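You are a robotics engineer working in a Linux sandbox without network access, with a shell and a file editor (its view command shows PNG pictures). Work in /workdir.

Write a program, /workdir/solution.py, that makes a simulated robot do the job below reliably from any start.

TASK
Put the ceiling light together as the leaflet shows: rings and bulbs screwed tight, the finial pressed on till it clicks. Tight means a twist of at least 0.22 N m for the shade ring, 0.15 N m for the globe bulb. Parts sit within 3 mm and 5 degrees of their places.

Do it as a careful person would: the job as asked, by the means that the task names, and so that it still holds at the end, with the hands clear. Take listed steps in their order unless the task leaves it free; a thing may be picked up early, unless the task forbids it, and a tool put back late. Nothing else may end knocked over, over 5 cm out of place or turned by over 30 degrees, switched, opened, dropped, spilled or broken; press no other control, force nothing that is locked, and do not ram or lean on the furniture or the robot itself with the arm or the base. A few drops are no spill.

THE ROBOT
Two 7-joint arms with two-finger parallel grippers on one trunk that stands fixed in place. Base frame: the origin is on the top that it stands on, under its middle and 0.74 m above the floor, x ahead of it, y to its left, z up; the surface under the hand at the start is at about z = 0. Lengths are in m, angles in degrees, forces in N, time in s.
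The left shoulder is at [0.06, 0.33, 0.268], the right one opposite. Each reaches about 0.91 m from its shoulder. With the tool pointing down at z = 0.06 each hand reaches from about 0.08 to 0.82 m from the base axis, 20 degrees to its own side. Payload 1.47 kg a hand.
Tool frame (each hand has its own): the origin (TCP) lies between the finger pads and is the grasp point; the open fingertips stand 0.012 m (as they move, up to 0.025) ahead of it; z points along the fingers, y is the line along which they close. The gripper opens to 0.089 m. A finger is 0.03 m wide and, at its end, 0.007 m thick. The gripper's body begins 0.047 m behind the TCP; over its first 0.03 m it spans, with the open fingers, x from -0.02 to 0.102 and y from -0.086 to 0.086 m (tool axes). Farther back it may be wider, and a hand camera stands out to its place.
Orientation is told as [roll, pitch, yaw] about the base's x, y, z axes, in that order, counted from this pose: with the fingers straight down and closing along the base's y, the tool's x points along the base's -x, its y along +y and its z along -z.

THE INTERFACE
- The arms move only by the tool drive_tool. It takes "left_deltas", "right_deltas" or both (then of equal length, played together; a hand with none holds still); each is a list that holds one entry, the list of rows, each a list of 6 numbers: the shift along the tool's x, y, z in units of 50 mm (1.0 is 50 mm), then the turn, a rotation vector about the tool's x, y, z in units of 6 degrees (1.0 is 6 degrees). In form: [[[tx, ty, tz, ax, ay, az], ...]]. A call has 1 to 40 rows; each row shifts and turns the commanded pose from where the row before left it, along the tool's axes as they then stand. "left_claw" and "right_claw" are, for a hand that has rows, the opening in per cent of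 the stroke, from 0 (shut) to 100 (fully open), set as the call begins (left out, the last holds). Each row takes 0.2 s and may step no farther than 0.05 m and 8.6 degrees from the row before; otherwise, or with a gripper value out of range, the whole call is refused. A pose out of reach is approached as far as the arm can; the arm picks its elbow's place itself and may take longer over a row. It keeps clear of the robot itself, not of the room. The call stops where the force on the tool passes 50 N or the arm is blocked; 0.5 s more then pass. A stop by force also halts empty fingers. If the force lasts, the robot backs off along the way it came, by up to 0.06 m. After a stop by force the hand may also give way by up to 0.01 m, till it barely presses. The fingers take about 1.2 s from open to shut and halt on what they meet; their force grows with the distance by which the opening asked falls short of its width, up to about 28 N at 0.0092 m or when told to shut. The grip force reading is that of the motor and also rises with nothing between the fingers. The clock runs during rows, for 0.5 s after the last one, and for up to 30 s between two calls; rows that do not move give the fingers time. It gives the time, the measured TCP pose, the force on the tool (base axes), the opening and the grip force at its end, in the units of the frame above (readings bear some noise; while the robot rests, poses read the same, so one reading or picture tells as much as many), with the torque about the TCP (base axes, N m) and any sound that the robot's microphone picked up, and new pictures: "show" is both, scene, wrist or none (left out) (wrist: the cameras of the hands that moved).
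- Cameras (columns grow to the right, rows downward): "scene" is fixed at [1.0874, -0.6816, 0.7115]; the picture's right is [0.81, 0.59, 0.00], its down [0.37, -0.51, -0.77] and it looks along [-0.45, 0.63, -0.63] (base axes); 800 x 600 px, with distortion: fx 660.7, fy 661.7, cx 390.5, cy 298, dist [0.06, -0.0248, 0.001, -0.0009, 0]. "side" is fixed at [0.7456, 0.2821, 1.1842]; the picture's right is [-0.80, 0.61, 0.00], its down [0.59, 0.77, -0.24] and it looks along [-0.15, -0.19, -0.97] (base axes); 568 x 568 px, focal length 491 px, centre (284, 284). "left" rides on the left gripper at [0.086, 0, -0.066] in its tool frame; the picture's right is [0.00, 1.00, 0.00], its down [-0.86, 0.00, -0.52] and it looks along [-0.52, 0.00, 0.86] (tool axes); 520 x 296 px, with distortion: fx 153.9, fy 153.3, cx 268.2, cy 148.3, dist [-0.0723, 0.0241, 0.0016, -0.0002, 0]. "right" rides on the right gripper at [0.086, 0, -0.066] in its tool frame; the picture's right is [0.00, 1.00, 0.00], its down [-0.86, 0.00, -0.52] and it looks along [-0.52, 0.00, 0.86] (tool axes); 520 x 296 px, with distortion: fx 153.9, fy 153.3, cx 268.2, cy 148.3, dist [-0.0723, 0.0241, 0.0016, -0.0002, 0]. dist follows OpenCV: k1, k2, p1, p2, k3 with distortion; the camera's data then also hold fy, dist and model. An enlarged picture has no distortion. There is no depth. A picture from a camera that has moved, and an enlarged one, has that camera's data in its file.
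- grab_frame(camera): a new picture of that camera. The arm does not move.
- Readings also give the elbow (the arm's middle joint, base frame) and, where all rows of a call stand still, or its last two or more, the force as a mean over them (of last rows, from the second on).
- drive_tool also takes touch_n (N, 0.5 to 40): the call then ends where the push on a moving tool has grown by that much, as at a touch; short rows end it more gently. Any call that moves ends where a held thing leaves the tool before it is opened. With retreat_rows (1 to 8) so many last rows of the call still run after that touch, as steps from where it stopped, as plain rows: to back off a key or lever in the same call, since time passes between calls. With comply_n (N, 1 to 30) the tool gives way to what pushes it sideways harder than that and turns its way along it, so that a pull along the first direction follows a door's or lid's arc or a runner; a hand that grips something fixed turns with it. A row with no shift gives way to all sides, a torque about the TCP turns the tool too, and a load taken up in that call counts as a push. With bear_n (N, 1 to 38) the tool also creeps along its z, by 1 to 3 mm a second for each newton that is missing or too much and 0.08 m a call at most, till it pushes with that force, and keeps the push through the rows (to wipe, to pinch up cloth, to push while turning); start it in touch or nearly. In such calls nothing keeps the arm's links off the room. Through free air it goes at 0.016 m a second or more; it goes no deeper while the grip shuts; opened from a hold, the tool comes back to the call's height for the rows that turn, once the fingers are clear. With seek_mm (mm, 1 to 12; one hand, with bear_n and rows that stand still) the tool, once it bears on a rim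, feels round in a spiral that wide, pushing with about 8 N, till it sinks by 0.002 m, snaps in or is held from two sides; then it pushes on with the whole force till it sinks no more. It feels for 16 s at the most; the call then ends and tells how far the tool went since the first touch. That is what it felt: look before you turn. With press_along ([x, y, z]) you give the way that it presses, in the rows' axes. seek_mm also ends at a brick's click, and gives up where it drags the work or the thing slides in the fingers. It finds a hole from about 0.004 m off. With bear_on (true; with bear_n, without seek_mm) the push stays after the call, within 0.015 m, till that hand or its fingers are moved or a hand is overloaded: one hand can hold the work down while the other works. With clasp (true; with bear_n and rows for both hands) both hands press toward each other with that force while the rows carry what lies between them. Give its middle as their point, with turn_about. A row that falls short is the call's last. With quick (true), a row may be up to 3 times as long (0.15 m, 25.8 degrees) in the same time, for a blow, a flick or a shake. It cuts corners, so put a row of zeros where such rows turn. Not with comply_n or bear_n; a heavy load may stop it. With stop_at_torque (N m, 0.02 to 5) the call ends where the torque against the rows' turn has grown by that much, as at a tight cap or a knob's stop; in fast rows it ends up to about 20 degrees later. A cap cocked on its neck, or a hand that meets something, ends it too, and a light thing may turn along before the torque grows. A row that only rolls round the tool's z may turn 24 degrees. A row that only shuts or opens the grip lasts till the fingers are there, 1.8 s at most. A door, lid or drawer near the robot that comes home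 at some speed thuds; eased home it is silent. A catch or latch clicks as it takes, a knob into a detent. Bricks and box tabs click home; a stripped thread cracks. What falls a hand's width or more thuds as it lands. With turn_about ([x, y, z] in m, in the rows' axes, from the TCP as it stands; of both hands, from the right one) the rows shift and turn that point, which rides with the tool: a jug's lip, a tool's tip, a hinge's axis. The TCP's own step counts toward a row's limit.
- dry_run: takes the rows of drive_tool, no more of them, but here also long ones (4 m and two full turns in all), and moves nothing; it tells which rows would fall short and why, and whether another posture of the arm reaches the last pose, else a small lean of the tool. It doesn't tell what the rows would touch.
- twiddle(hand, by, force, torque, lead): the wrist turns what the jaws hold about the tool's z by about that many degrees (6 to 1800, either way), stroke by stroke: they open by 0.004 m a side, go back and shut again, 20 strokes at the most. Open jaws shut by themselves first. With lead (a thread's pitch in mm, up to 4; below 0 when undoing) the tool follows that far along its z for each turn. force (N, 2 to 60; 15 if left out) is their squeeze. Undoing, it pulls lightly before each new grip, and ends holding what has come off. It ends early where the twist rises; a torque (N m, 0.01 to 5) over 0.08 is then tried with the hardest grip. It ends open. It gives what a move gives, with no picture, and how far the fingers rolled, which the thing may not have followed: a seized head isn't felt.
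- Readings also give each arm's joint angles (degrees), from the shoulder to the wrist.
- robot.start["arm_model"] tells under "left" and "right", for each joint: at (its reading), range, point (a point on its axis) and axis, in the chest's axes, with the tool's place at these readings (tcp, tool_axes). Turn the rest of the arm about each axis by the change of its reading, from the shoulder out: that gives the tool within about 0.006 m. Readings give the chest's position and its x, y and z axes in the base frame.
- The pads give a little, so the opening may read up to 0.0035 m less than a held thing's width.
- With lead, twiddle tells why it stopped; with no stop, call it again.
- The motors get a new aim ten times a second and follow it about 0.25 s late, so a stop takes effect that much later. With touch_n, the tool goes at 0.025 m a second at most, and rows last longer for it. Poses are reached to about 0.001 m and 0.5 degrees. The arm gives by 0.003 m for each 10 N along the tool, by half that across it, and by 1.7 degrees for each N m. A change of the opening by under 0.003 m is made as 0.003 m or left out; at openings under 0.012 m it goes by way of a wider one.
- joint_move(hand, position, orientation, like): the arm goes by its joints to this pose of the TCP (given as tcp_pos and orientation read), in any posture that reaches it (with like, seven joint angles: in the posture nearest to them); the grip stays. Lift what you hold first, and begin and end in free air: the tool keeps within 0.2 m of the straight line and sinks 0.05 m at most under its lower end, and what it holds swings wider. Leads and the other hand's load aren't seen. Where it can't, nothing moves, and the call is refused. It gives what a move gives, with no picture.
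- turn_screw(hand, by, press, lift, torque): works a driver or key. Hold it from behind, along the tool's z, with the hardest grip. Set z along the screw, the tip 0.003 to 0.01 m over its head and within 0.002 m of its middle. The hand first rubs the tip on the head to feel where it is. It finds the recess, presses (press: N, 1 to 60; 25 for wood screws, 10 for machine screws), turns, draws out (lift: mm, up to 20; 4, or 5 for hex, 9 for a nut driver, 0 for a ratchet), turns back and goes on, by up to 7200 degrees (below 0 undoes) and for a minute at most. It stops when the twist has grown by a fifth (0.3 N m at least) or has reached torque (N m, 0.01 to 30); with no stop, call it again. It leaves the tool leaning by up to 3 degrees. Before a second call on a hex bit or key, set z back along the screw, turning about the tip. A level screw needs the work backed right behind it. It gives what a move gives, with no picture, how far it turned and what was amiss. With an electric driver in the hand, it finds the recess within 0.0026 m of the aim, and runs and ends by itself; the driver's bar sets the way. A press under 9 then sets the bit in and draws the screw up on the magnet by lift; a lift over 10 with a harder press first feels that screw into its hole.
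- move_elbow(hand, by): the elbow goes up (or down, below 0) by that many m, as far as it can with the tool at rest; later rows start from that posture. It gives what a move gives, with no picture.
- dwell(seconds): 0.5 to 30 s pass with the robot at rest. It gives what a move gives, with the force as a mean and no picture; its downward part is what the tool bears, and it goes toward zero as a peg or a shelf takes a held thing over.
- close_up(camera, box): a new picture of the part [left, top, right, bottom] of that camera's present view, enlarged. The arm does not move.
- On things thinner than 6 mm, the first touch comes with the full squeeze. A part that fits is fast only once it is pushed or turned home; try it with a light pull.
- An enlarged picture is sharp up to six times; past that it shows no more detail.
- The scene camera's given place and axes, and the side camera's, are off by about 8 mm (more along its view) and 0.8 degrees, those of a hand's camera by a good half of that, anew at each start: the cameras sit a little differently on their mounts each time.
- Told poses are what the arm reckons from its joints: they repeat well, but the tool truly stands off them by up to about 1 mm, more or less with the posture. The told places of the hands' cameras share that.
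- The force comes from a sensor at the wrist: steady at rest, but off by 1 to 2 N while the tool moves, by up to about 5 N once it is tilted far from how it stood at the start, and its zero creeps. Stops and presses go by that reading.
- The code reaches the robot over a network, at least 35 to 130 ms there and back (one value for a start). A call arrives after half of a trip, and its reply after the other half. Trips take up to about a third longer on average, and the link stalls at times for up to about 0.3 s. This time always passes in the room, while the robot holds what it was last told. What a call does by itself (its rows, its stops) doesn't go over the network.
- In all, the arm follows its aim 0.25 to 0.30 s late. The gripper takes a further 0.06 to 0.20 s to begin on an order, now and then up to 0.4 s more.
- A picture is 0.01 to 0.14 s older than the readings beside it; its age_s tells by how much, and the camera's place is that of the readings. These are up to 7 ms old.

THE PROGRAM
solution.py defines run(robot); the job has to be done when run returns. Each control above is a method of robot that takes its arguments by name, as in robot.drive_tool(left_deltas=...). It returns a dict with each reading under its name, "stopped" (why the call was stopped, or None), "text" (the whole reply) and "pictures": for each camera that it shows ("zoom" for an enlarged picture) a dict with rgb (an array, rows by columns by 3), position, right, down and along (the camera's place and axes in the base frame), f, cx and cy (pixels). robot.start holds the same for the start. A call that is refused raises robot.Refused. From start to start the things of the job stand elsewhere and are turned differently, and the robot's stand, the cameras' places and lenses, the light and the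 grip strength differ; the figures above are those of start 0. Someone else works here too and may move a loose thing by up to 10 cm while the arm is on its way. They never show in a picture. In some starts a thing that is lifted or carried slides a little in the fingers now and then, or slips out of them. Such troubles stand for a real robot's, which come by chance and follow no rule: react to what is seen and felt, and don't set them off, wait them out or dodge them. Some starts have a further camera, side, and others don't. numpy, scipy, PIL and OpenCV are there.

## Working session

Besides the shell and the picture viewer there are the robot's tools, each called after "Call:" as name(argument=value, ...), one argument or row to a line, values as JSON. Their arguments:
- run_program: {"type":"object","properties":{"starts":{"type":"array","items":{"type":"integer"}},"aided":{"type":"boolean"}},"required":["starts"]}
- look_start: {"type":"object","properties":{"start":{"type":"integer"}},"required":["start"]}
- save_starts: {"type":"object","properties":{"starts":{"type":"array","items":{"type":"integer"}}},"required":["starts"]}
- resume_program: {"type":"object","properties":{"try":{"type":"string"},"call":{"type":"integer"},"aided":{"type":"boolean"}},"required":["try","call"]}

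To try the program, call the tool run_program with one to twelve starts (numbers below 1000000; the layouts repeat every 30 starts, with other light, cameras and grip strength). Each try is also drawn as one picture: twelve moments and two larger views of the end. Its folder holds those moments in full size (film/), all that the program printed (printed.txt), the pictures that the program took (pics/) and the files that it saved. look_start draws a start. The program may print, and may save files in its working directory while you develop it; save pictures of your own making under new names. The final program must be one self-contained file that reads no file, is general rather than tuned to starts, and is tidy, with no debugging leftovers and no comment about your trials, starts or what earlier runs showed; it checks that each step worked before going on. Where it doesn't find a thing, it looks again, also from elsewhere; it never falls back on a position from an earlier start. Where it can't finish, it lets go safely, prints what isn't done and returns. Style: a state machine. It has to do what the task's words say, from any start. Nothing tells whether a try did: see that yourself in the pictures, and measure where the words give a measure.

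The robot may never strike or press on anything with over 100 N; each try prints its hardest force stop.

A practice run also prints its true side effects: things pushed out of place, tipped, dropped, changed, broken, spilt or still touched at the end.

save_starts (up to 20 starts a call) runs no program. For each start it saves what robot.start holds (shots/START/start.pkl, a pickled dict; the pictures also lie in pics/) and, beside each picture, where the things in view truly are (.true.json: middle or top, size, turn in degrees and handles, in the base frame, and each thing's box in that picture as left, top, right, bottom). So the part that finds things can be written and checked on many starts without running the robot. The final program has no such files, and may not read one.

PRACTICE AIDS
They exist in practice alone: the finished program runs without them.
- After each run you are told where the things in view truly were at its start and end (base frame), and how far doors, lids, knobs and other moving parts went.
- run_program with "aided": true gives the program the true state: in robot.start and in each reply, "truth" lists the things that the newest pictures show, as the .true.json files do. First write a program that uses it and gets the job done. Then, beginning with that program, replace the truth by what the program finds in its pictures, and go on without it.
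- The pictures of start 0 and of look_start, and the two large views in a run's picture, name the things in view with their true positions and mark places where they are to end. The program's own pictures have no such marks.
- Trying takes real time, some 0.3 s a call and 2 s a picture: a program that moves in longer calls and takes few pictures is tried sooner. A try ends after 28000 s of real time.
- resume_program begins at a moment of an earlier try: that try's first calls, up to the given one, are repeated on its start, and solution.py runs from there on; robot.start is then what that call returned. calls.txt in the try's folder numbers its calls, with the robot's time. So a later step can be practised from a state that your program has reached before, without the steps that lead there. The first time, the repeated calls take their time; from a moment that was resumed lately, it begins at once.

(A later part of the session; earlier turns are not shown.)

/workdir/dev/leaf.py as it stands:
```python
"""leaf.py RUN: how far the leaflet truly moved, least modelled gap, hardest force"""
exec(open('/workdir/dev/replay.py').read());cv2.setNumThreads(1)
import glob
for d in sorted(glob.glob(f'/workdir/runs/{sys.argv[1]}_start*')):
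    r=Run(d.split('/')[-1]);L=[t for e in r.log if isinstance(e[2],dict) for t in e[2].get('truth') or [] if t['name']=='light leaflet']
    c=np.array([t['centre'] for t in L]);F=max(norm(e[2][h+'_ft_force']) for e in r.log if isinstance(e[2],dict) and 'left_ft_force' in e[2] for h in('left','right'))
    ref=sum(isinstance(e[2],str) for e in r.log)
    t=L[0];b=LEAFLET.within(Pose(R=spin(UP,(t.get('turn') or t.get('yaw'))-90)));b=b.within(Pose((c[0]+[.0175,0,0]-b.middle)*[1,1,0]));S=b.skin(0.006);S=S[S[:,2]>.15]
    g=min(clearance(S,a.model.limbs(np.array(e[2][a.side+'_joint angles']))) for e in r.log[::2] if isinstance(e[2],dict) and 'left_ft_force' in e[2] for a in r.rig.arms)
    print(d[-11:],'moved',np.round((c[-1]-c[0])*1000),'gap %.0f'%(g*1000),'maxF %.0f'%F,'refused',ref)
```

Call:
run_program(
  starts=[6,36,30,12,34,65,68,43,44,45,46,48],
  aided=true,
)

```text
start 6: the program ran to its end; ended at 1078 s after 632 calls; force stops 0; side effects: none; picture: runs/028_start6/film.png
truly, at the start (base frame, m): socket sleeve middle [0.724, -0.083, 0.029], turned -160.0 degrees; enamel shade middle [0.674, -0.398, 0.028], turned -53.0 degrees; socket sleeve middle [0.599, -0.243, 0.029], turned 176.0 degrees; enamel shade middle [0.41, -0.331, 0.028], turned 159.0 degrees; socket sleeve middle [0.682, -0.238, 0.029], turned -129.0 degrees; enamel shade middle [0.418, 0.376, 0.028], turned -143.0 degrees; stem tube middle [0.425, -0.185, 0.053], turned 90.0 degrees; shade ring middle [0.595, 0.325, 0.02], turned 90.0 degrees; shade ring middle [0.589, 0.468, 0.02], turned 156.0 degrees; shade ring middle [0.68, 0.325, 0.02], turned 90.0 degrees; globe bulb middle [0.665, 0.235, 0.05], turned 90.0 degrees; globe bulb middle [0.565, 0.235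, 0.05], turned 90.0 degrees; globe bulb middle [0.423, 0.236, 0.031], turned -1.0 degrees; finial middle [0.719, 0.399, 0.023], turned -51.0 degrees; light leaflet middle [0.204, 0.045, 0.133], turned 99.0 degrees; lamp canopy middle [0.55, 0.03, 0.068], turned 90.0 degrees
truly, at the end (base frame, m): socket sleeve middle [0.602, 0.11, 0.049], turned -149.0 degrees; enamel shade middle [0.458, 0.037, 0.081], turned 31.0 degrees; socket sleeve middle [0.595, -0.052, 0.049], turned 173.0 degrees; enamel shade middle [0.595, -0.053, 0.081], turned 109.0 degrees; socket sleeve middle [0.458, 0.036, 0.049], turned -153.0 degrees; enamel shade middle [0.603, 0.11, 0.081], turned 81.0 degrees; stem tube middle [0.552, 0.032, 0.073], turned 91.0 degrees; shade ring middle [0.602, 0.11, 0.077], turned -116.0 degrees; shade ring middle [0.594, -0.053, 0.077], turned 69.0 degrees; shade ring middle [0.457, 0.036, 0.077], turned -11.0 degrees; globe bulb middle [0.457, 0.036, 0.109], turned -111.0 degrees; globe bulb middle [0.602, 0.11, 0.109], turned 112.0 degrees; globe bulb middle [0.594, -0.053, 0.109], turned 77.0 degrees; finial middle [0.551, 0.031, 0.131], turned -129.0 degrees; drop cloth middle [0.222, 0.59, 0.025], its own corners [[0.142, 0.687, 0.007], [0.19, 0.593, 0.001], [0.141, 0.512, 0.04], [0.304, 0.586, 0.003]], 16% lying open

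start 36: the program ran to its end; ended at 1091 s after 606 calls; force stops 0; side effects: none; picture: runs/028_start36/film.png
truly, at the start (base frame, m): socket sleeve middle [0.724, -0.083, 0.029], turned -160.0 degrees; enamel shade middle [0.674, -0.398, 0.028], turned -53.0 degrees; socket sleeve middle [0.599, -0.243, 0.029], turned 176.0 degrees; enamel shade middle [0.41, -0.331, 0.028], turned 159.0 degrees; socket sleeve middle [0.682, -0.238, 0.029], turned -129.0 degrees; enamel shade middle [0.418, 0.376, 0.028], turned -143.0 degrees; stem tube middle [0.425, -0.185, 0.053], turned 90.0 degrees; shade ring middle [0.595, 0.325, 0.02], turned 90.0 degrees; shade ring middle [0.589, 0.468, 0.02], turned 156.0 degrees; shade ring middle [0.68, 0.325, 0.02], turned 90.0 degrees; globe bulb middle [0.665, 0.235, 0.05], turned 90.0 degrees; globe bulb middle [0.565, 0.235, 0.05], turned 90.0 degrees; globe bulb middle [0.423, 0.236, 0.031], turned -1.0 degrees; finial middle [0.719, 0.399, 0.023], turned -51.0 degrees; light leaflet middle [0.204, 0.045, 0.133], turned 99.0 degrees; lamp canopy middle [0.55, 0.03, 0.068], turned 90.0 degrees
truly, at the end (base frame, m): socket sleeve middle [0.6, 0.11, 0.049], turned -115.0 degrees; enamel shade middle [0.457, 0.032, 0.081], turned 65.0 degrees; socket sleeve middle [0.595, -0.053, 0.049], turned -156.0 degrees; enamel shade middle [0.595, -0.053, 0.081], turned 96.0 degrees; socket sleeve middle [0.457, 0.033, 0.049], turned -116.0 degrees; enamel shade middle [0.6, 0.11, 0.081], turned 87.0 degrees; stem tube middle [0.551, 0.031, 0.073], turned 92.0 degrees; shade ring middle [0.457, 0.033, 0.077], turned -70.0 degrees; shade ring middle [0.596, -0.053, 0.077], turned 71.0 degrees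; shade ring middle [0.6, 0.11, 0.077], turned 102.0 degrees; globe bulb middle [0.457, 0.033, 0.109], turned -127.0 degrees; globe bulb middle [0.6, 0.11, 0.109], turned 97.0 degrees; globe bulb middle [0.596, -0.053, 0.109], turned 65.0 degrees; finial middle [0.551, 0.03, 0.131], turned -127.0 degrees; drop cloth middle [0.222, 0.59, 0.025], its own corners [[0.142, 0.687, 0.007], [0.19, 0.593, 0.001], [0.141, 0.512, 0.04], [0.304, 0.586, 0.003]], 16% lying open

start 30: the program ran to its end; ended at 1177 s after 672 calls; force stops 0; side effects: none; picture: runs/028_start30/film.png
truly, at the start (base frame, m): socket sleeve middle [0.677, -0.224, 0.029], turned -97.0 degrees; enamel shade middle [0.67, -0.354, 0.028], turned -174.0 degrees; socket sleeve middle [0.579, -0.155, 0.029], turned 167.0 degrees; enamel shade middle [0.412, -0.362, 0.028], turned 81.0 degrees; socket sleeve middle [0.498, -0.208, 0.029], turned 48.0 degrees; enamel shade middle [0.436, 0.458, 0.028], turned -39.0 degrees; stem tube middle [0.425, -0.185, 0.053], turned 90.0 degrees; shade ring middle [0.574, 0.323, 0.02], turned 4.0 degrees; shade ring middle [0.569, 0.421, 0.02], turned 92.0 degrees; shade ring middle [0.68, 0.325, 0.02], turned 90.0 degrees; globe bulb middle [0.431, 0.211, 0.031], turned -75.0 degrees; globe bulb middle [0.565, 0.235, 0.05], turned 90.0 degrees; globe bulb middle [0.498, 0.268, 0.031], turned 66.0 degrees; finial middle [0.67, 0.461, 0.023], turned -35.0 degrees; lamp canopy middle [0.55, 0.03, 0.068], turned 90.0 degrees; lamp work board middle [0.555, 0.03, 0.015], turned 90.0 degrees
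truly, at the end (base frame, m): socket sleeve middle [0.598, -0.051, 0.049], turned -97.0 degrees; enamel shade middle [0.459, 0.029, 0.081], turned -114.0 degrees; socket sleeve middle [0.599, 0.111, 0.049], turned -103.0 degrees; enamel shade middle [0.599, -0.051, 0.081], turned 21.0 degrees; socket sleeve middle [0.458, 0.03, 0.049], turned 63.0 degrees; enamel shade middle [0.598, 0.111, 0.081], turned -87.0 degrees; stem tube middle [0.552, 0.029, 0.073], turned 94.0 degrees; shade ring middle [0.598, 0.111, 0.077], turned -24.0 degrees; shade ring middle [0.457, 0.03, 0.077], turned 52.0 degrees; shade ring middle [0.598, -0.052, 0.077], turned 80.0 degrees; globe bulb middle [0.457, 0.03, 0.109], turned 145.0 degrees; globe bulb middle [0.598, 0.111, 0.109], turned -143.0 degrees; globe bulb middle [0.598, -0.052, 0.109], turned -157.0 degrees; finial middle [0.551, 0.03, 0.131], turned 110.0 degrees; drop cloth middle [0.222, 0.59, 0.025], its own corners [[0.142, 0.687, 0.007], [0.19, 0.593, 0.001], [0.141, 0.512, 0.04], [0.304, 0.586, 0.003]], 16% lying open

start 12: the program ran to its end; ended at 1129 s after 603 calls; force stops 0; side effects: none; picture: runs/028_start12/film.png
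truly, at the start (base frame, m): socket sleeve middle [0.62, -0.235, 0.029], turned 90.0 degrees; enamel shade middle [0.615, -0.403, 0.028], turned -35.0 degrees; socket sleeve middle [0.538, -0.235, 0.029], turned 90.0 degrees; enamel shade middle [0.327, -0.363, 0.026], turned 79.0 degrees; socket sleeve middle [0.46, -0.294, 0.029], turned 5.0 degrees; enamel shade middle [0.355, 0.35, 0.028], turned 58.0 degrees; stem tube middle [0.375, -0.235, 0.053], turned 90.0 degrees; shade ring middle [0.545, 0.275, 0.02], turned 90.0 degrees; shade ring middle [0.557, 0.404, 0.02], turned -127.0 degrees; shade ring middle [0.63, 0.275, 0.02], turned 90.0 degrees; globe bulb middle [0.615, 0.185, 0.05], turned 90.0 degrees; globe bulb middle [0.355, 0.202, 0.031], turned -81.0 degrees; globe bulb middle [0.415, 0.185, 0.05], turned 90.0 degrees; finial middle [0.649, 0.342, 0.023], turned -84.0 degrees; lamp canopy middle [0.5, -0.02, 0.068], turned 90.0 degrees; light leaflet middle [0.171, 0.015, 0.133], turned 87.0 degrees
truly, at the end (base frame, m): socket sleeve middle [0.551, 0.06, 0.049], turned 132.0 degrees; enamel shade middle [0.542, -0.103, 0.081], turned -9.0 degrees; socket sleeve middle [0.406, -0.014, 0.049], turned 146.0 degrees; enamel shade middle [0.407, -0.014, 0.081], turned -1.0 degrees; socket sleeve middle [0.542, -0.103, 0.049], turned 46.0 degrees; enamel shade middle [0.551, 0.059, 0.081], turned 115.0 degrees; stem tube middle [0.5, -0.02, 0.073], turned 71.0 degrees; shade ring middle [0.551, 0.06, 0.077], turned 60.0 degrees; shade ring middle [0.405, -0.014, 0.077], turned 58.0 degrees; shade ring middle [0.542, -0.103, 0.077], turned 171.0 degrees; globe bulb middle [0.405, -0.014, 0.109], turned 170.0 degrees; globe bulb middle [0.551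, 0.06, 0.109], turned 126.0 degrees; globe bulb middle [0.542, -0.103, 0.109], turned -38.0 degrees; finial middle [0.499, -0.019, 0.131], turned 67.0 degrees; drop cloth middle [0.172, 0.54, 0.025], its own corners [[0.092, 0.637, 0.007], [0.14, 0.543, 0.001], [0.091, 0.462, 0.04], [0.254, 0.536, 0.003]], 16% lying open

start 34: the program ran to its end; ended at 1072 s after 620 calls; force stops 0; side effects: none; picture: runs/028_start34/film.png
truly, at the start (base frame, m): socket sleeve middle [0.71, -0.211, 0.029], turned -145.0 degrees; enamel shade middle [0.668, -0.385, 0.028], turned -110.0 degrees; socket sleeve middle [0.619, -0.164, 0.029], turned -166.0 degrees; enamel shade middle [0.429, -0.417, 0.026], turned 177.0 degrees; socket sleeve middle [0.502, -0.167, 0.029], turned -169.0 degrees; enamel shade middle [0.456, 0.45, 0.028], turned 1.0 degrees; stem tube middle [0.425, -0.185, 0.053], turned 90.0 degrees; shade ring middle [0.595, 0.325, 0.02], turned 90.0 degrees; shade ring middle [0.635, 0.497, 0.008], turned 138.0 degrees; shade ring middle [0.681, 0.312, 0.02], turned 153.0 degrees; globe bulb middle [0.665, 0.235, 0.05], turned 90.0 degrees; globe bulb middle [0.565, 0.235, 0.05], turned 90.0 degrees; globe bulb middle [0.486, 0.265, 0.031], turned -80.0 degrees; finial middle [0.688, 0.375, 0.023], turned -60.0 degrees; light leaflet middle [0.217, 0.012, 0.133], turned 96.0 degrees; lamp canopy middle [0.55, 0.03, 0.068], turned 90.0 degrees
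truly, at the end (base frame, m): socket sleeve middle [0.594, -0.054, 0.049], turned -133.0 degrees; enamel shade middle [0.459, 0.036, 0.081], turned -52.0 degrees; socket sleeve middle [0.458, 0.037, 0.049], turned -170.0 degrees; enamel shade middle [0.594, -0.054, 0.081], turned 143.0 degrees; socket sleeve middle [0.604, 0.109, 0.049], turned 172.0 degrees; enamel shade middle [0.605, 0.109, 0.081], turned -154.0 degrees; stem tube middle [0.553, 0.03, 0.073], turned 91.0 degrees; shade ring middle [0.458, 0.036, 0.077], turned -101.0 degrees; shade ring middle [0.594, -0.054, 0.077], turned -69.0 degrees; shade ring middle [0.604, 0.108, 0.077], turned 170.0 degrees; globe bulb middle [0.458, 0.036, 0.109], turned 172.0 degrees; globe bulb middle [0.604, 0.108, 0.109], turned -24.0 degrees; globe bulb middle [0.594, -0.054, 0.109], turned 142.0 degrees; finial middle [0.552, 0.03, 0.131], turned -147.0 degrees; drop cloth middle [0.222, 0.59, 0.025], its own corners [[0.142, 0.687, 0.007], [0.19, 0.593, 0.001], [0.141, 0.512, 0.04], [0.304, 0.586, 0.003]], 16% lying open

start 65: the program ran to its end; ended at 1012 s after 612 calls; force stops 0; side effects: none; picture: runs/028_start65/film.png
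truly, at the start (base frame, m): socket sleeve middle [0.667, -0.221, 0.029], turned 87.0 degrees; enamel shade middle [0.645, -0.393, 0.028], turned 69.0 degrees; socket sleeve middle [0.588, -0.185, 0.029], turned 90.0 degrees; enamel shade middle [0.395, -0.384, 0.028], turned -124.0 degrees; socket sleeve middle [0.501, -0.16, 0.029], turned -154.0 degrees; enamel shade middle [0.414, 0.375, 0.028], turned 5.0 degrees; stem tube middle [0.425, -0.185, 0.053], turned 90.0 degrees; shade ring middle [0.595, 0.325, 0.02], turned 90.0 degrees; shade ring middle [0.623, 0.468, 0.02], turned -82.0 degrees; shade ring middle [0.68, 0.325, 0.02], turned 90.0 degrees; globe bulb middle [0.635, 0.274, 0.031], turned 103.0 degrees; globe bulb middle [0.565, 0.235, 0.05], turned 90.0 degrees; globe bulb middle [0.391, 0.266, 0.028], turned 123.0 degrees; finial middle [0.707, 0.132, 0.023], turned 31.0 degrees; light leaflet middle [0.225, -0.042, 0.133], turned 80.0 degrees; lamp canopy middle [0.55, 0.03, 0.068], turned 90.0 degrees
truly, at the end (base frame, m): socket sleeve middle [0.595, -0.053, 0.049], turned 83.0 degrees; enamel shade middle [0.458, 0.033, 0.081], turned -175.0 degrees; socket sleeve middle [0.458, 0.034, 0.049], turned 152.0 degrees; enamel shade middle [0.595, -0.054, 0.081], turned 67.0 degrees; socket sleeve middle [0.601, 0.11, 0.049], turned -156.0 degrees; enamel shade middle [0.601, 0.108, 0.081], turned 0.0 degrees; stem tube middle [0.551, 0.03, 0.073], turned 73.0 degrees; shade ring middle [0.595, -0.053, 0.077], turned -114.0 degrees; shade ring middle [0.602, 0.109, 0.077], turned -80.0 degrees; shade ring middle [0.457, 0.034, 0.077], turned -84.0 degrees; globe bulb middle [0.457, 0.034, 0.109], turned 107.0 degrees; globe bulb middle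 [0.602, 0.109, 0.109], turned -83.0 degrees; globe bulb middle [0.595, -0.053, 0.109], turned 89.0 degrees; finial middle [0.551, 0.03, 0.131], turned 88.0 degrees; drop cloth middle [0.222, 0.59, 0.025], its own corners [[0.142, 0.687, 0.007], [0.19, 0.593, 0.001], [0.141, 0.512, 0.04], [0.304, 0.586, 0.003]], 16% lying open

start 68: the program ran to its end; ended at 1011 s after 606 calls; force stops 0; side effects: none; picture: runs/028_start68/film.png
truly, at the start (base frame, m): socket sleeve middle [0.723, -0.199, 0.029], turned 112.0 degrees; enamel shade middle [0.656, -0.37, 0.028], turned 144.0 degrees; socket sleeve middle [0.602, -0.211, 0.029], turned 179.0 degrees; enamel shade middle [0.378, -0.355, 0.026], turned 47.0 degrees; socket sleeve middle [0.519, -0.185, 0.029], turned -69.0 degrees; enamel shade middle [0.487, 0.439, 0.028], turned 95.0 degrees; stem tube middle [0.425, -0.185, 0.053], turned 90.0 degrees; shade ring middle [0.595, 0.325, 0.02], turned 90.0 degrees; shade ring middle [0.35, 0.308, 0.008], turned -161.0 degrees; shade ring middle [0.68, 0.325, 0.02], turned 90.0 degrees; globe bulb middle [0.496, 0.318, 0.031], turned -155.0 degrees; globe bulb middle [0.525, 0.22, 0.031], turned -107.0 degrees; globe bulb middle [0.407, 0.226, 0.031], turned -34.0 degrees; finial middle [0.705, 0.263, 0.023], turned 174.0 degrees; lamp canopy middle [0.55, 0.03, 0.068], turned 90.0 degrees; light leaflet middle [0.232, 0.02, 0.133], turned 91.0 degrees
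truly, at the end (base frame, m): socket sleeve middle [0.458, 0.035, 0.049], turned -176.0 degrees; enamel shade middle [0.458, 0.034, 0.081], turned -159.0 degrees; socket sleeve middle [0.602, 0.111, 0.049], turned 146.0 degrees; enamel shade middle [0.595, -0.052, 0.081], turned -3.0 degrees; socket sleeve middle [0.595, -0.052, 0.049], turned -87.0 degrees; enamel shade middle [0.601, 0.11, 0.081], turned 153.0 degrees; stem tube middle [0.551, 0.031, 0.073], turned 102.0 degrees; shade ring middle [0.595, -0.052, 0.077], turned -116.0 degrees; shade ring middle [0.457, 0.035, 0.077], turned -52.0 degrees; shade ring middle [0.601, 0.11, 0.077], turned 168.0 degrees; globe bulb middle [0.457, 0.035, 0.109], turned 18.0 degrees; globe bulb middle [0.601, 0.11, 0.109], turned 130.0 degrees; globe bulb middle [0.595, -0.052, 0.109], turned -169.0 degrees; finial middle [0.551, 0.031, 0.131], turned 81.0 degrees; drop cloth middle [0.222, 0.59, 0.025], its own corners [[0.142, 0.687, 0.007], [0.19, 0.593, 0.001], [0.141, 0.512, 0.04], [0.304, 0.586, 0.003]], 16% lying open

start 43: the program ran to its end; ended at 282 s after 186 calls; force stops 0; side effects: none; picture: runs/028_start43/film.png
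truly, at the start (base frame, m): socket sleeve middle [0.714, -0.077, 0.029], turned -11.0 degrees; enamel shade middle [0.658, -0.301, 0.028], turned -143.0 degrees; socket sleeve middle [0.588, -0.085, 0.029], turned 90.0 degrees; enamel shade middle [0.446, -0.32, 0.025], turned -133.0 degrees; socket sleeve middle [0.506, -0.085, 0.029], turned 90.0 degrees; enamel shade middle [0.457, 0.546, 0.028], turned 75.0 degrees; stem tube middle [0.425, -0.085, 0.053], turned 90.0 degrees; shade ring middle [0.595, 0.425, 0.02], turned 90.0 degrees; shade ring middle [0.61, 0.563, 0.02], turned -18.0 degrees; shade ring middle [0.68, 0.425, 0.02], turned 90.0 degrees; globe bulb middle [0.665, 0.335, 0.05], turned 90.0 degrees; globe bulb middle [0.565, 0.335, 0.05], turned 90.0 degrees; globe bulb middle [0.338, 0.317, 0.019], turned -164.0 degrees; finial middle [0.679, 0.555, 0.023], turned -138.0 degrees; light leaflet middle [0.225, 0.065, 0.133], turned 93.0 degrees; lamp canopy middle [0.55, 0.13, 0.068], turned 90.0 degrees
truly, at the end (base frame, m): socket sleeve middle [0.597, 0.212, 0.049], turned 34.0 degrees; enamel shade middle [0.658, -0.301, 0.028], turned -143.0 degrees; socket sleeve middle [0.456, 0.131, 0.049], turned 135.0 degrees; enamel shade middle [0.446, -0.32, 0.025], turned -133.0 degrees; socket sleeve middle [0.597, 0.049, 0.049], turned 135.0 degrees; enamel shade middle [0.457, 0.546, 0.028], turned 75.0 degrees; stem tube middle [0.55, 0.13, 0.073], turned 138.0 degrees; shade ring middle [0.595, 0.425, 0.02], turned 90.0 degrees; shade ring middle [0.61, 0.563, 0.02], turned -18.0 degrees; shade ring middle [0.68, 0.425, 0.02], turned 90.0 degrees; globe bulb middle [0.665, 0.335, 0.05], turned 90.0 degrees; globe bulb middle [0.565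, 0.335, 0.05], turned 90.0 degrees; globe bulb middle [0.338, 0.317, 0.019], turned -164.0 degrees; finial middle [0.615, 0.509, 0.023], turned 134.0 degrees; drop cloth middle [0.222, 0.69, 0.025], its own corners [[0.142, 0.787, 0.007], [0.19, 0.693, 0.001], [0.141, 0.612, 0.04], [0.304, 0.686, 0.003]], 16% lying open; lamp canopy middle [0.55, 0.13, 0.068], turned 90.0 degrees

start 44: the program ran to its end; ended at 1042 s after 595 calls; force stops 0; side effects: none; picture: runs/028_start44/film.png
truly, at the start (base frame, m): socket sleeve middle [0.718, -0.213, 0.029], turned -70.0 degrees; enamel shade middle [0.671, -0.402, 0.028], turned -180.0 degrees; socket sleeve middle [0.627, -0.207, 0.029], turned 44.0 degrees; enamel shade middle [0.399, -0.348, 0.028], turned 73.0 degrees; socket sleeve middle [0.506, -0.185, 0.029], turned 90.0 degrees; enamel shade middle [0.478, 0.415, 0.028], turned 178.0 degrees; stem tube middle [0.425, -0.185, 0.053], turned 90.0 degrees; shade ring middle [0.4, 0.267, 0.02], turned -16.0 degrees; shade ring middle [0.648, 0.504, 0.008], turned -175.0 degrees; shade ring middle [0.674, 0.334, 0.02], turned -136.0 degrees; globe bulb middle [0.619, 0.212, 0.031], turned -172.0 degrees; globe bulb middle [0.565, 0.235, 0.05], turned 90.0 degrees; globe bulb middle [0.509, 0.302, 0.031], turned 47.0 degrees; finial middle [0.68, 0.412, 0.029], turned 90.0 degrees; light leaflet middle [0.231, -0.022, 0.133], turned 85.0 degrees; lamp canopy middle [0.55, 0.03, 0.068], turned 90.0 degrees
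truly, at the end (base frame, m): socket sleeve middle [0.594, -0.052, 0.049], turned -57.0 degrees; enamel shade middle [0.455, 0.033, 0.081], turned -62.0 degrees; socket sleeve middle [0.455, 0.033, 0.049], turned 57.0 degrees; enamel shade middle [0.594, -0.052, 0.081], turned 27.0 degrees; socket sleeve middle [0.599, 0.111, 0.049], turned 148.0 degrees; enamel shade middle [0.598, 0.11, 0.081], turned 173.0 degrees; stem tube middle [0.549, 0.031, 0.073], turned 101.0 degrees; shade ring middle [0.594, -0.053, 0.077], turned 125.0 degrees; shade ring middle [0.455, 0.033, 0.077], turned -7.0 degrees; shade ring middle [0.599, 0.11, 0.077], turned -71.0 degrees; globe bulb middle [0.455, 0.033, 0.109], turned -177.0 degrees; globe bulb middle [0.565, 0.235, 0.05], turned 90.0 degrees; globe bulb middle [0.594, -0.053, 0.109], turned -174.0 degrees; finial middle [0.549, 0.03, 0.131], turned 73.0 degrees; drop cloth middle [0.222, 0.59, 0.025], its own corners [[0.142, 0.687, 0.007], [0.19, 0.593, 0.001], [0.141, 0.512, 0.04], [0.304, 0.586, 0.003]], 16% lying open

start 45: the program ran to its end; ended at 1050 s after 617 calls; force stops 0; side effects: none; picture: runs/028_start45/film.png
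truly, at the start (base frame, m): socket sleeve middle [0.673, -0.254, 0.029], turned -18.0 degrees; enamel shade middle [0.616, -0.432, 0.028], turned -86.0 degrees; socket sleeve middle [0.57, -0.253, 0.029], turned 67.0 degrees; enamel shade middle [0.357, -0.367, 0.028], turned -75.0 degrees; socket sleeve middle [0.456, -0.235, 0.029], turned 90.0 degrees; enamel shade middle [0.404, 0.399, 0.028], turned -8.0 degrees; stem tube middle [0.375, -0.235, 0.053], turned 90.0 degrees; shade ring middle [0.521, 0.273, 0.02], turned -55.0 degrees; shade ring middle [0.546, 0.373, 0.02], turned 57.0 degrees; shade ring middle [0.63, 0.275, 0.02], turned 90.0 degrees; globe bulb middle [0.553, 0.177, 0.031], turned -151.0 degrees; globe bulb middle [0.43, 0.259, 0.031], turned -3.0 degrees; globe bulb middle [0.273, 0.338, 0.019], turned -63.0 degrees; finial middle [0.671, 0.385, 0.023], turned 74.0 degrees; light leaflet middle [0.183, -0.023, 0.133], turned 96.0 degrees; lamp canopy middle [0.5, -0.02, 0.068], turned 90.0 degrees
truly, at the end (base frame, m): socket sleeve middle [0.543, -0.105, 0.049], turned -20.0 degrees; enamel shade middle [0.409, -0.017, 0.081], turned -14.0 degrees; socket sleeve middle [0.407, -0.016, 0.049], turned 64.0 degrees; enamel shade middle [0.543, -0.105, 0.081], turned -152.0 degrees; socket sleeve middle [0.552, 0.058, 0.049], turned 78.0 degrees; enamel shade middle [0.553, 0.058, 0.081], turned -26.0 degrees; stem tube middle [0.501, -0.021, 0.073], turned 72.0 degrees; shade ring middle [0.407, -0.016, 0.077], turned 52.0 degrees; shade ring middle [0.552, 0.058, 0.077], turned 105.0 degrees; shade ring middle [0.544, -0.105, 0.077], turned -130.0 degrees; globe bulb middle [0.407, -0.016, 0.109], turned 127.0 degrees; globe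 bulb middle [0.552, 0.058, 0.109], turned 37.0 degrees; globe bulb middle [0.544, -0.105, 0.109], turned 141.0 degrees; finial middle [0.501, -0.021, 0.131], turned 95.0 degrees; drop cloth middle [0.172, 0.54, 0.025], its own corners [[0.092, 0.637, 0.007], [0.139, 0.543, 0.001], [0.09, 0.462, 0.04], [0.254, 0.536, 0.003]], 16% lying open

start 46: the program ran to its end; ended at 987 s after 604 calls; force stops 0; side effects: none; picture: runs/028_start46/film.png
truly, at the start (base frame, m): socket sleeve middle [0.626, -0.214, 0.029], turned -1.0 degrees; enamel shade middle [0.601, -0.414, 0.028], turned -120.0 degrees; socket sleeve middle [0.538, -0.235, 0.029], turned 90.0 degrees; enamel shade middle [0.393, -0.441, 0.028], turned 19.0 degrees; socket sleeve middle [0.469, -0.219, 0.029], turned -95.0 degrees; enamel shade middle [0.33, 0.315, 0.027], turned 156.0 degrees; stem tube middle [0.375, -0.235, 0.053], turned 90.0 degrees; shade ring middle [0.473, 0.282, 0.02], turned -7.0 degrees; shade ring middle [0.501, 0.373, 0.02], turned -27.0 degrees; shade ring middle [0.63, 0.275, 0.02], turned 90.0 degrees; globe bulb middle [0.615, 0.185, 0.05], turned 90.0 degrees; globe bulb middle [0.515, 0.185, 0.05], turned 90.0 degrees; globe bulb middle [0.565, 0.266, 0.031], turned 4.0 degrees; finial middle [0.63, 0.362, 0.029], turned 90.0 degrees; light leaflet middle [0.208, -0.066, 0.133], turned 91.0 degrees; lamp canopy middle [0.5, -0.02, 0.068], turned 90.0 degrees
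truly, at the end (base frame, m): socket sleeve middle [0.543, -0.104, 0.049], turned 10.0 degrees; enamel shade middle [0.407, -0.014, 0.081], turned -63.0 degrees; socket sleeve middle [0.408, -0.014, 0.049], turned 146.0 degrees; enamel shade middle [0.544, -0.104, 0.081], turned 137.0 degrees; socket sleeve middle [0.554, 0.059, 0.049], turned -115.0 degrees; enamel shade middle [0.552, 0.058, 0.081], turned -162.0 degrees; stem tube middle [0.501, -0.02, 0.073], turned 70.0 degrees; shade ring middle [0.543, -0.104, 0.077], turned 116.0 degrees; shade ring middle [0.407, -0.013, 0.077], turned 76.0 degrees; shade ring middle [0.554, 0.059, 0.077], turned 159.0 degrees; globe bulb middle [0.407, -0.013, 0.109], turned 52.0 degrees; globe bulb middle [0.554, 0.059, 0.109], turned -69.0 degrees; globe bulb middle [0.543, -0.104, 0.109], turned 32.0 degrees; finial middle [0.501, -0.019, 0.131], turned 11.0 degrees; drop cloth middle [0.172, 0.54, 0.025], its own corners [[0.092, 0.637, 0.007], [0.14, 0.543, 0.001], [0.091, 0.462, 0.04], [0.254, 0.536, 0.003]], 16% lying open

start 48: the program ran to its end; ended at 1027 s after 615 calls; force stops 0; side effects: none; picture: runs/028_start48/film.png
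truly, at the start (base frame, m): socket sleeve middle [0.717, -0.185, 0.029], turned -75.0 degrees; enamel shade middle [0.669, -0.329, 0.028], turned -35.0 degrees; socket sleeve middle [0.634, -0.167, 0.029], turned -27.0 degrees; enamel shade middle [0.42, -0.344, 0.028], turned -141.0 degrees; socket sleeve middle [0.506, -0.185, 0.029], turned 90.0 degrees; enamel shade middle [0.378, 0.374, 0.026], turned -87.0 degrees; stem tube middle [0.425, -0.185, 0.053], turned 90.0 degrees; shade ring middle [0.595, 0.325, 0.02], turned 90.0 degrees; shade ring middle [0.61, 0.465, 0.02], turned -7.0 degrees; shade ring middle [0.68, 0.325, 0.02], turned 90.0 degrees; globe bulb middle [0.665, 0.235, 0.05], turned 90.0 degrees; globe bulb middle [0.499, 0.271, 0.031], turned 74.0 degrees; globe bulb middle [0.404, 0.233, 0.03], turned 101.0 degrees; finial middle [0.697, 0.426, 0.023], turned 68.0 degrees; lamp canopy middle [0.55, 0.03, 0.068], turned 90.0 degrees; light leaflet middle [0.194, 0.01, 0.133], turned 87.0 degrees
truly, at the end (base frame, m): socket sleeve middle [0.598, 0.111, 0.049], turned -17.0 degrees; enamel shade middle [0.456, 0.032, 0.081], turned 65.0 degrees; socket sleeve middle [0.595, -0.052, 0.049], turned -14.0 degrees; enamel shade middle [0.596, -0.051, 0.081], turned 127.0 degrees; socket sleeve middle [0.455, 0.032, 0.049], turned 132.0 degrees; enamel shade middle [0.598, 0.111, 0.081], turned -15.0 degrees; stem tube middle [0.55, 0.031, 0.073], turned 48.0 degrees; shade ring middle [0.598, 0.111, 0.077], turned 125.0 degrees; shade ring middle [0.456, 0.032, 0.077], turned 118.0 degrees; shade ring middle [0.595, -0.052, 0.077], turned 141.0 degrees; globe bulb middle [0.456, 0.032, 0.109], turned -24.0 degrees; globe bulb middle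 [0.598, 0.111, 0.109], turned 116.0 degrees; globe bulb middle [0.595, -0.052, 0.109], turned 99.0 degrees; finial middle [0.55, 0.031, 0.131], turned 67.0 degrees; drop cloth middle [0.222, 0.59, 0.025], its own corners [[0.142, 0.687, 0.007], [0.19, 0.593, 0.001], [0.141, 0.512, 0.04], [0.304, 0.586, 0.003]], 16% lying open
```

```bash
cd /workdir; python dev/leaf.py 028; python dev/show.py 028 43 -a | tail -14 | cut -c1-600; python dev/show.py 028 44 -a | tail -12 | cut -c1-600
```

```text
028_start12 moved [0. 0. 0.] gap 7 maxF 13 refused 0
028_start30 moved [0. 0. 0.] gap 7 maxF 20 refused 0
028_start34 moved [0. 0. 0.] gap 8 maxF 15 refused 0
028_start36 moved [0. 0. 0.] gap 0 maxF 12 refused 2
028_start43 moved [0. 0. 0.] gap 16 maxF 3 refused 0
028_start44 moved [0. 0. 0.] gap 16 maxF 21 refused 0
028_start45 moved [0. 0. 0.] gap 14 maxF 26 refused 0
028_start46 moved [0. 0. 0.] gap 19 maxF 14 refused 0
028_start48 moved [0. 0. 0.] gap 12 maxF 28 refused 0
/028_start6 moved [0. 0. 0.] gap 0 maxF 24 refused 3
028_start65 moved [0. 0. 0.] gap 14 maxF 19 refused 0
028_start68 moved [0. 0. 0.] gap 19 maxF 27 refused 0
===== 028_start43 twists
 survey leaflet 1 missing [0, 0, 0, 0, 0, 0]
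#32 sleeve r 506,-86,29 t0 l0 f0.9/.82 f2.0/.77 L1.3/.86 L1.0/.81 ins0.4 l0 chk0.4,-0.7 t0.0/.58 n1
#56 sleeve r 589,-86,29 t0 l0 f0.9/.80 f1.5/.83 L0.7/.71 L0.5/.82 ins0.7 l0 chk0.7,-0.2 t0.0/.60 n2
#80 sleeve r 715,-77,29 t0 l20 f0.6/.87 f0.7/.75 L0.2/.78 L0.7/.81 ins0.7 l21 chk0.9,-0.5 t0.0/.60 n3
#104 tube r 424,-88,53 t0 l0 f1.0/.94 f1.6/.94 L1.6/.89 L1.4/.90 ins0.5 l1 chk0.5,-0.4 t0.0/.72 n4
#128 finial l 678,557,23 t93 l20 f0.9/.64 fNone/.00! !#128 approach the finial doesn't lie as it did found!finial 461,327,23 e238.0 !#144 choose no finial lies so that it can be taken !Not fitted: 1 x finial, 3 x enamel shade, 3 x shade ring, 3 x globe bulb. Last trouble: no finial lies so that it can be taken. !cpu 107.876714004 sim 281.5
#106 tube r 422,-185,53 t0 l0 f0.8/.91 f1.2/.95 L2.3/.88 L0.7/.79 ins0.5 l1 chk0.6,-0.2 t0.0/.84 n4
#131 finial l 681,412,28 t0 l0 f0.9/.49! f0.8/.62 L1.0/.76 L0.8/.85 ins1.1 l0 chk0.3,1.2 t0.0/.62 n4 press snap chk0.3,0.2 t0.0/.66 n5
#176 shade l 478,416,27 t0 l15 f1.2/.69 f1.9/.64 L2.1/.62 L1.7/.69 ins0.8 l14 chk1.0,1.1 t0.0/.68 n6
#201 shade r 397,-347,27 t0 l15 f0.8/.66 f1.0/.47! L1.0/.62 L0.6/.54 ins0.8 l15 chk0.8,1.3 t0.0/.64 n7
#227 shade r 670,-402,27 t0 l15 f0.4/.66 f0.4/.46! L0.5/.67 L0.9/.58 ins0.9 l14 chk0.6,1.4 t0.0/.62 n8
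#251 ring l 674,334,20 t0 l0 f1.1/.76 f1.6/.66 L0.4/.78 L0.4/.60 ins0.6 l1 TT19:0.6 chk0.4,-0.1 t0.0/.52 n9
#314 ring l 649,504,8 t0 l0 f1.0/.67 f2.0/.62 L0.7/.71 L1.5/.61 ins0.2 l1 TT3:0.91 chk0.5,-0.5 t0.0/.52 n10
#357 ring l 400,269,20 t0 l0 f1.6/.73 f1.9/.69 L1.3/.69 L0.9/.61 ins0.1 l1 TT5:0.5 chk0.6,-0.4 t0.0/.50 n11
#403 bulb l 510,302,31 t78 l20 f0.7/.81 f0.6/.70 L0.9/.90 L3.0/.59 ins-7.5 l59 chk0.6,-0.2 t0.0/.95 n11
#427 bulb r 456,34,109 t0 l0 f1.0/.86 f1.2/.83 L0.7/.64 L0.5/.64 ins1.2 l1 TT10:0.29 reg!0.54 chk1.1,0.5 t0.0/.78 n12
#476 bulb l 620,212,31 t78 l18 f0.5/.83 f0.2/.78 L0.3/.62 L1.1/.59 ins-8.1 l82 chk2.5,-1.3 t0.0/.88 n12
#501 bulb l 598,111,107 t0 l0 f1.2/.69 f1.5/.68 L0.9/.66 L0.5/.59 ins0.5 l2 TT10:0.27 reg!0.54 chk0.8,0.4 t0.0/.73 n13 !#550 choose no globe bulb lies so that it can be taken !Not fitted: 1 x globe bulb. Last trouble: no globe bulb lies so that it can be taken. !cpu 312.876861317 sim 1041.8
```

```bash
cd /workdir; cat src/35_world.py
```

```text
# ---------------------------------------------------------------- what is known of the bench

WORK_AREA = np.array([[0.2, -0.68], [0.8, 0.68]])
SHARED_AREA = np.array([[0.35, -0.3], [0.7, 0.3]])


def balance_colours(views, on_board):
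    """Set each camera's colour cast by the pixels that on_board(view, pixels) picks."""
    for camera in {view.camera for view in views}:
        colours = np.concatenate([view.colours(view.grid(8))[on_board(view, view.grid(8))]
                                  for view in views if view.camera is camera])
        if len(colours) > 50:
            camera.gain = camera.gain * np.float32(colour_of(TONES[BOARD]) / np.median(colours, axis=0))


def overlap(body, other):
    """The share of a body that lies within another, round one of its own material."""
    if not (isinstance(other.shape, Lathe) and np.isin(PLAIN[body.shape.material], PLAIN[other.shape.material]).all()):
        return 0.0
    x, y, z = other.pose.inward(body.skin(0.005)).T
    return np.mean((np.hypot(x, y) < other.shape.radius + MM) & (z > -MM) & (z < other.shape.height + MM))


class World:
    """The lamp's frame, the things that stay put, the loose parts and the parts fitted so far.

    misfits are the posts whose thread didn't catch the part that is being fitted."""

    def __init__(self):
        self.frame = self.board = Pose()
        self.fixtures, self.leaflet, self.loose = [], [], []
        self.fitted, self.misfits = {}, set()

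    def lamp(self, frame):
        """The canopy and the parts that sit on it without play."""
        screwed = [body for body in self.fitted.values() if body.shape.pitch]
        return [body.within(frame) for body in [DISH, ROD] + SOCKETS + screwed]

    def surroundings(self):
        slipped_on = [body.within(self.frame) for body in self.fitted.values() if not body.shape.pitch]
        return self.fixtures + self.leaflet + self.loose + slipped_on

    def bodies(self, without=None):
        return [body for body in self.lamp(self.frame) + self.surroundings() if body is not without]

    def open_posts(self, kind):
        return [post for post in kind.posts if (kind, post) not in self.fitted]

    def loose_parts(self, kind):
        return [body for body in self.loose if body.shape is kind]

    def missing(self, kind):
        return len(self.open_posts(kind)) - len(self.loose_parts(kind))

    def headroom(self, points, margin=0.0):
        """How far the lowest of these points stands over the table or the board, widened by margin."""
        on_board = (abs(self.board.inward(points)[:, :2]) < WORK_BOARD.shape.half[:2] + margin).all(1)
        return float((points[:, 2] - on_board * WORK_BOARD.shape.height).min())

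    def _set_lamp(self, frame):
        self.frame = frame
        self.fixtures = [body.within(frame) for body in [WORK_BOARD] + CLEATS + HOLDERS]
        self.board = self.fixtures[0].pose

    def spot_lamp(self, views):
        """Find the canopy roughly by its colours. Tells whether it shows."""
        def central(view, pixels):
            rays = view.rays(pixels)
            ground = view.pose.p + rays * view.pose.p[2] / np.maximum(-rays[..., 2:], 1e-3)
            return (abs(ground[..., :2] - SHARED_AREA.mean(0)) < [0.15, 0.4]).all(-1)

        balance_colours(views, central)
        clues = [Clues(view, []) for view in views]
        places = ground_grid(*SHARED_AREA, 0.012) + WORK_BOARD.shape.height * UP
        copper = evidence(DISH, places, clues, 40)
        kept, turns = np.argsort(-copper)[:60], [Pose(R=spin(UP, angle)) for angle in range(-60, 60, 6)]
        black = np.array([np.mean([evidence(socket.within(turned), places[kept], clues) for socket in SOCKETS], 0)
                          for turned in turns])
        k, place = np.unravel_index((black + copper[kept]).argmax(), black.shape)
        self._set_lamp(turns[k].shifted(places[kept[place]]))
        return black[k, place] + copper[kept[place]] > 0.3

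    def calibrate(self, views):
        """Measure the canopy's place, and with it how the cameras sit and tint. Tells whether that worked."""
        cameras = list(dict.fromkeys(view.camera for view in views))

        def build(x):
            for camera, error in zip(cameras, x[3:].reshape(-1, 6)):
                camera.mount_error = Pose(error[:3], turn(error[3:]))
            return self.lamp(self.frame * Pose([x[0], x[1], 0], spin(UP, x[2])))

        balance_colours(views, lambda view, pixels: view.expected(pixels, self.bodies())[1] == BOARD)
        spread = np.concatenate([[0.012, 0.012, 5]] + [camera.mount_spread for camera in cameras])
        fit = fit_edges(build, spread, views, self.fixtures, (25, 15, 10, 6, 4, 2, 1, 1))
        self._set_lamp(fit.bodies[0].pose)
        return fit.support > 0.6

    def find_leaflet(self, views):
        clues = [Clues(view, self.lamp(self.frame) + self.fixtures) for view in views]
        places = ground_grid((0.15, -0.3), (0.45, 0.3), 0.012)
        guesses = [LEAFLET.within(Pose(R=spin(UP, angle))) for angle in range(-30, 31, 5)]
        scores = np.array([evidence(guess, places, clues, 200, halo=0) for guess in guesses])
        k, place = np.unravel_index(scores.argmax(), scores.shape)
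        guess = guesses[k].within(Pose(places[place]))
        slides = np.outer(np.linspace(-0.16, 0.16, 9), guess.pose.R[:, 1])
        self.measure_leaflet([guess.within(Pose(slide)) for slide in slides], views)

    def measure_leaflet(self, guesses, views):
        others = [body for body in self.bodies() if body not in self.leaflet]
        fit = max((fit_edges(lambda x: [guess.nudged([x[0], x[1], 0], x[2] * UP)], [0.02, 0.02, 0.1], views,
                             others, (40, 30, 20, 12, 6, 4)) for guess in guesses), key=lambda fit: fit.support)
        if fit.support > 0.4:
            self.leaflet = fit.bodies

    def register(self, views, others=()):
        """Measure the lamp as the first view sees it, and shift the other views to agree. Gives the support."""
        start = self.frame.at_height(WORK_BOARD.shape.height)
        for view in views:
            view.slack = 1e-5 if view.camera is views[0].camera else 0.002
        fit = fit_edges(lambda x: self.lamp(start * Pose(x[:3], spin(UP, x[3]))), [0.002, 0.002, 0.0003, 2],
                        views, self.surroundings() + list(others), (6, 3, 1.5, 1))
        if fit.support > 0.4:
            self.frame = fit.bodies[0].pose
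            for view, shift in zip(views, fit.shifts):
                view.told, view.slack = view.told.shifted(-shift), view.slack / 8
        return fit.support

    def _settle(self, guess, views, others, reaches, swing):
        """A part as the views show it, resting on the bench if it is near it, and that fit."""
        found, fit = refine(guess, views, others, reaches, (0.006, 0.006, 0.002), swing)
        gap = self.headroom(found.skin(0.003))
        if gap < 0.005 and fit.support > 0.2:
            found, fit = refine(found.within(Pose(-gap * UP)), views, others, (4, 2, 1), (0.004, 0.004, 1e-5), swing)
        if found.shape.two_ended and found.tilt > 120:
            found = found.nudged(0.0, np.pi * found.pose.R[:, 0])
        return found, fit

    def measure(self, body, views, reaches=(8, 4, 2, 1)):
        """Measure a part. It is taken to stand plumb or to lie flat, unless another tilt fits clearly better."""
        kind, others, post = body.shape, self.bodies(without=body), self.post_under(body)
        tilt = min((0, kind.lying or 0), key=lambda tilt: abs(tilt - body.tilt))
        level = Body(kind, body.pose.turned(aligning(body.pose.axis, heading(bearing_of(body.pose.axis), 90 - tilt)),
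                                            body.point(kind.waist)))
        found = [self._settle(level.within(Pose(lift * UP)), views, others, reaches[-3:], (1e-5, 1e-5, 0.25))
                 for lift in ((0, 0.005, -0.005) if post else (0,))]
        best = max(found, key=lambda entry: entry[1].support)
        if post and kind is not SHADE:
            return best
        free = self._settle(body, views, others, reaches, 0.25)
        return free if free[1].support > best[1].support + 0.1 else best

    def _best_of(self, guesses, views):
        """Of several guesses at one part, the one that fits best, measured."""
        rough = sorted((refine(guess, views, self.bodies(), (6, 3, 1.5), swing=0.08) for guess in guesses),
                       key=lambda found: -found[1].support)
        return max((self.measure(body, views, (5, 3, 1.5)) for body, _ in rough[:2]),
                   key=lambda found: found[1].support + 0.08 * (found[0].tilt < 10 and found[0].shape.two_ended))

    def discover(self, kind, views):
        """Look all over these views for parts of a kind that aren't accounted for."""
        if not self.missing(kind):
            return
        clues = [Clues(view, self.bodies()) for view in views]
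        level = [body for body in self.bodies() if body.shape in (WORK_BOARD.shape, DISH.shape, SHADE)]
        places = laid_on(ground_grid(*WORK_AREA, max(0.005, kind.radius / 6)), level)
        for body in self.loose:
            if body.shape is not SHADE:
                places = places[np.linalg.norm((places - body.middle)[:, :2], axis=1) > body.shape.radius + 0.005]
        on_posts = [[kind.at_home(post).within(self.frame.shifted(kind.thread / 2 * UP))]
                    for post in self.open_posts(kind)]
        spots = itertools.islice(likely_spots(kind.postures, places, clues), self.missing(kind) + 6)
        doubtful = []
        for guesses in itertools.chain(spots, on_posts):
            if any(norm(guesses[0].middle - body.middle) < kind.radius for body in self.loose_parts(kind)):
                continue
            body, fit = self._best_of(guesses[:4] + [guess for guess in guesses[4:] if guess.tilt < 1], views)
            if fit.support > 0.55:
                self._admit(body)
            elif fit.support > 0.4:
                doubtful.append((fit.support, body))
            if not self.missing(kind):
                break
        for _, body in sorted(doubtful, key=lambda entry: -entry[0]):
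            self._admit(body)

    def _admit(self, body):
        if self.missing(body.shape) and max(overlap(body, other) for other in self.bodies()) < 0.3:
            self.loose.append(body)

    def follow(self, part, views):
        """Measure a loose part anew. Gives it as it lies now, or None if it has left its place."""
        self.loose.remove(part)
        found = [self.measure(part, views)]
        if part.shape is FINIAL or found[0][1].support < 0.6:
            ground = Pose(np.append(part.middle[:2], part.skin(0.003)[:, 2].min()))
            found.append(self._best_of([posture.within(ground) for posture in part.shape.postures], views))
        body, fit = max(found, key=lambda entry: entry[1].support + 0.03 * (entry is found[0]))
        if fit.support < 0.35:
            return None
        self.loose.append(body)
        return body

    def review(self, parts, views):
        """Drop those of these loose parts that the views show to be gone, and seek them again."""
        for part in parts:
            found, fit = self.measure(part, views)
            shifted = fit.support > 0.5 and norm(found.middle - part.middle) > 0.008
            if fit.edges > 60 and (shifted or fit.support < 0.25):
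                self.loose.remove(part)
                self.discover(part.shape, views)

    def post_under(self, part):
        """The post that a loose part has been set onto, if any."""
        for post in self.open_posts(part.shape):
            x, y, z = (self.frame * post.pose).inward(part.pose.p)
            if np.hypot(x, y) < 0.007 and part.shape.home - 0.005 < z < post.shape.height - 0.005 and part.tilt < 30:
                return post
        return None

    def posts_for(self, part):
        """The posts on which a part may yet be fitted."""
        posts = [post for post in self.open_posts(part.shape) if post not in self.misfits]
        under = self.post_under(part)
        return [under] if under in posts else posts

    def note_misfit(self, kind, post):
        self.misfits.add(post)
        if self.misfits.issuperset(self.open_posts(kind)):
            self.misfits = {post} if len(self.misfits) > 1 else set()
```

```bash
cd /workdir; grep -n -A28 "PICK finial" runs/028_start43/printed.txt | cut -c1-200; grep -n "found\|lamp \[" runs/028_start44/printed.txt | cut -c1-160; grep -n -A6 "#550\] choose" runs/028_start44/printed.txt | cut -c1-160
```

```text
85:== PICK finial left [678.4 557.2  23.3] tilt 93 cost 10.4 lean 20>43 yaw -137 open 0.042
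86- [214s #128] approach
87-   follow at [677.1 555.8  23.3] err [-0.9 -0.2  0.3] tilt 93.0/93 sup 0.64
88-   follow None sup 0.00
89-   SETBACK approach the finial doesn't lie as it did
90- [230s #137] recover
91-   found finial at [461.1 327.4  23.3] err [-153.9 -181.6    0.3] tilt 93.0/82 sup 0.45
92- [237s #144] choose
93-   SETBACK choose no finial lies so that it can be taken
94- [237s #144] recover
95- [241s #147] choose
96-   SETBACK choose no finial lies so that it can be taken
97- [241s #147] recover
98- [244s #150] choose
99-   SETBACK choose no finial lies so that it can be taken
100- [244s #150] recover
101- [247s #153] choose
102-   SETBACK choose no finial lies so that it can be taken
103- [247s #153] recover
104- [250s #156] choose
105-   SETBACK choose no finial lies so that it can be taken
106- [250s #156] recover
107- [253s #159] choose
108-   SETBACK choose no finial lies so that it can be taken
109- [253s #159] recover
110- [256s #162] choose
111-   SETBACK choose no finial lies so that it can be taken
112- [256s #162] recover
113- [259s #165] choose
2:   found enamel shade at [ 397.2 -346.9   27.2] err [-1.8  1.1 -0.8] tilt 0.0/0 sup 0.61
3:   found enamel shade at [477.6 415.9  27.2] err [-0.4  0.9 -0.8] tilt 0.0/0 sup 0.70
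4:   found enamel shade at [ 670.5 -402.    27.2] err [-0.5 -0.  -0.8] tilt 0.0/0 sup 0.65
5:   found globe bulb at [619.7 211.5  31.3] err [ 0.7 -0.5  0.3] tilt 78.0/79 sup 0.62
6:   found globe bulb at [509.5 302.   31.3] err [ 0.5 -0.   0.3] tilt 78.0/79 sup 0.83
7:   found globe bulb at [313.5  23.3  19.3] err [-251.5 -211.7  -30.7] tilt 78.0/0 sup 0.12
8:   found socket sleeve at [ 504.5 -184.5   29. ] err [-1.5  0.5  0. ] tilt 0.0/0 sup 0.39
9:   found socket sleeve at [ 626.1 -207.    29. ] err [-0.9  0.   0. ] tilt 0.0/0 sup 0.37
10:   found socket sleeve at [ 717.3 -213.6   29. ] err [-0.7 -0.6  0. ] tilt 0.0/0 sup 0.34
11:   found shade ring at [674.5 333.9  20. ] err [ 0.5 -0.1 -0. ] tilt 0.0/0 sup 0.80
12:   found shade ring at [399.5 268.8  20. ] err [-0.5  1.8  0. ] tilt 0.0/0 sup 0.78
13:   found shade ring at [648.8 504.    8. ] err [ 0.8  0.  -0. ] tilt 0.0/0 sup 0.70
14:   found stem tube at [ 422.5 -184.8   53. ] err [-2.5  0.2 -0. ] tilt 0.0/0 sup 0.60
15:   found finial at [680.7 411.7  28.5] err [ 0.7 -0.3 -0.5] tilt 0.0/0 sup 0.56
16:   lamp [549.6  30.5  12. ] leaflet 1 missing [0, 0, 0, 0, 0, 0] [(array([ 0.7,  1.2, -2.8]), array([-0.2,  0.1, -0.2])), (array([ 2.9,  4.1, -1.7]), array([
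292: [920s #550] choose
293-   SETBACK choose no globe bulb lies so that it can be taken
294- [920s #550] recover
295- [929s #553] choose
296-   SETBACK choose no globe bulb lies so that it can be taken
297- [929s #553] recover
298- [936s #556] choose
```

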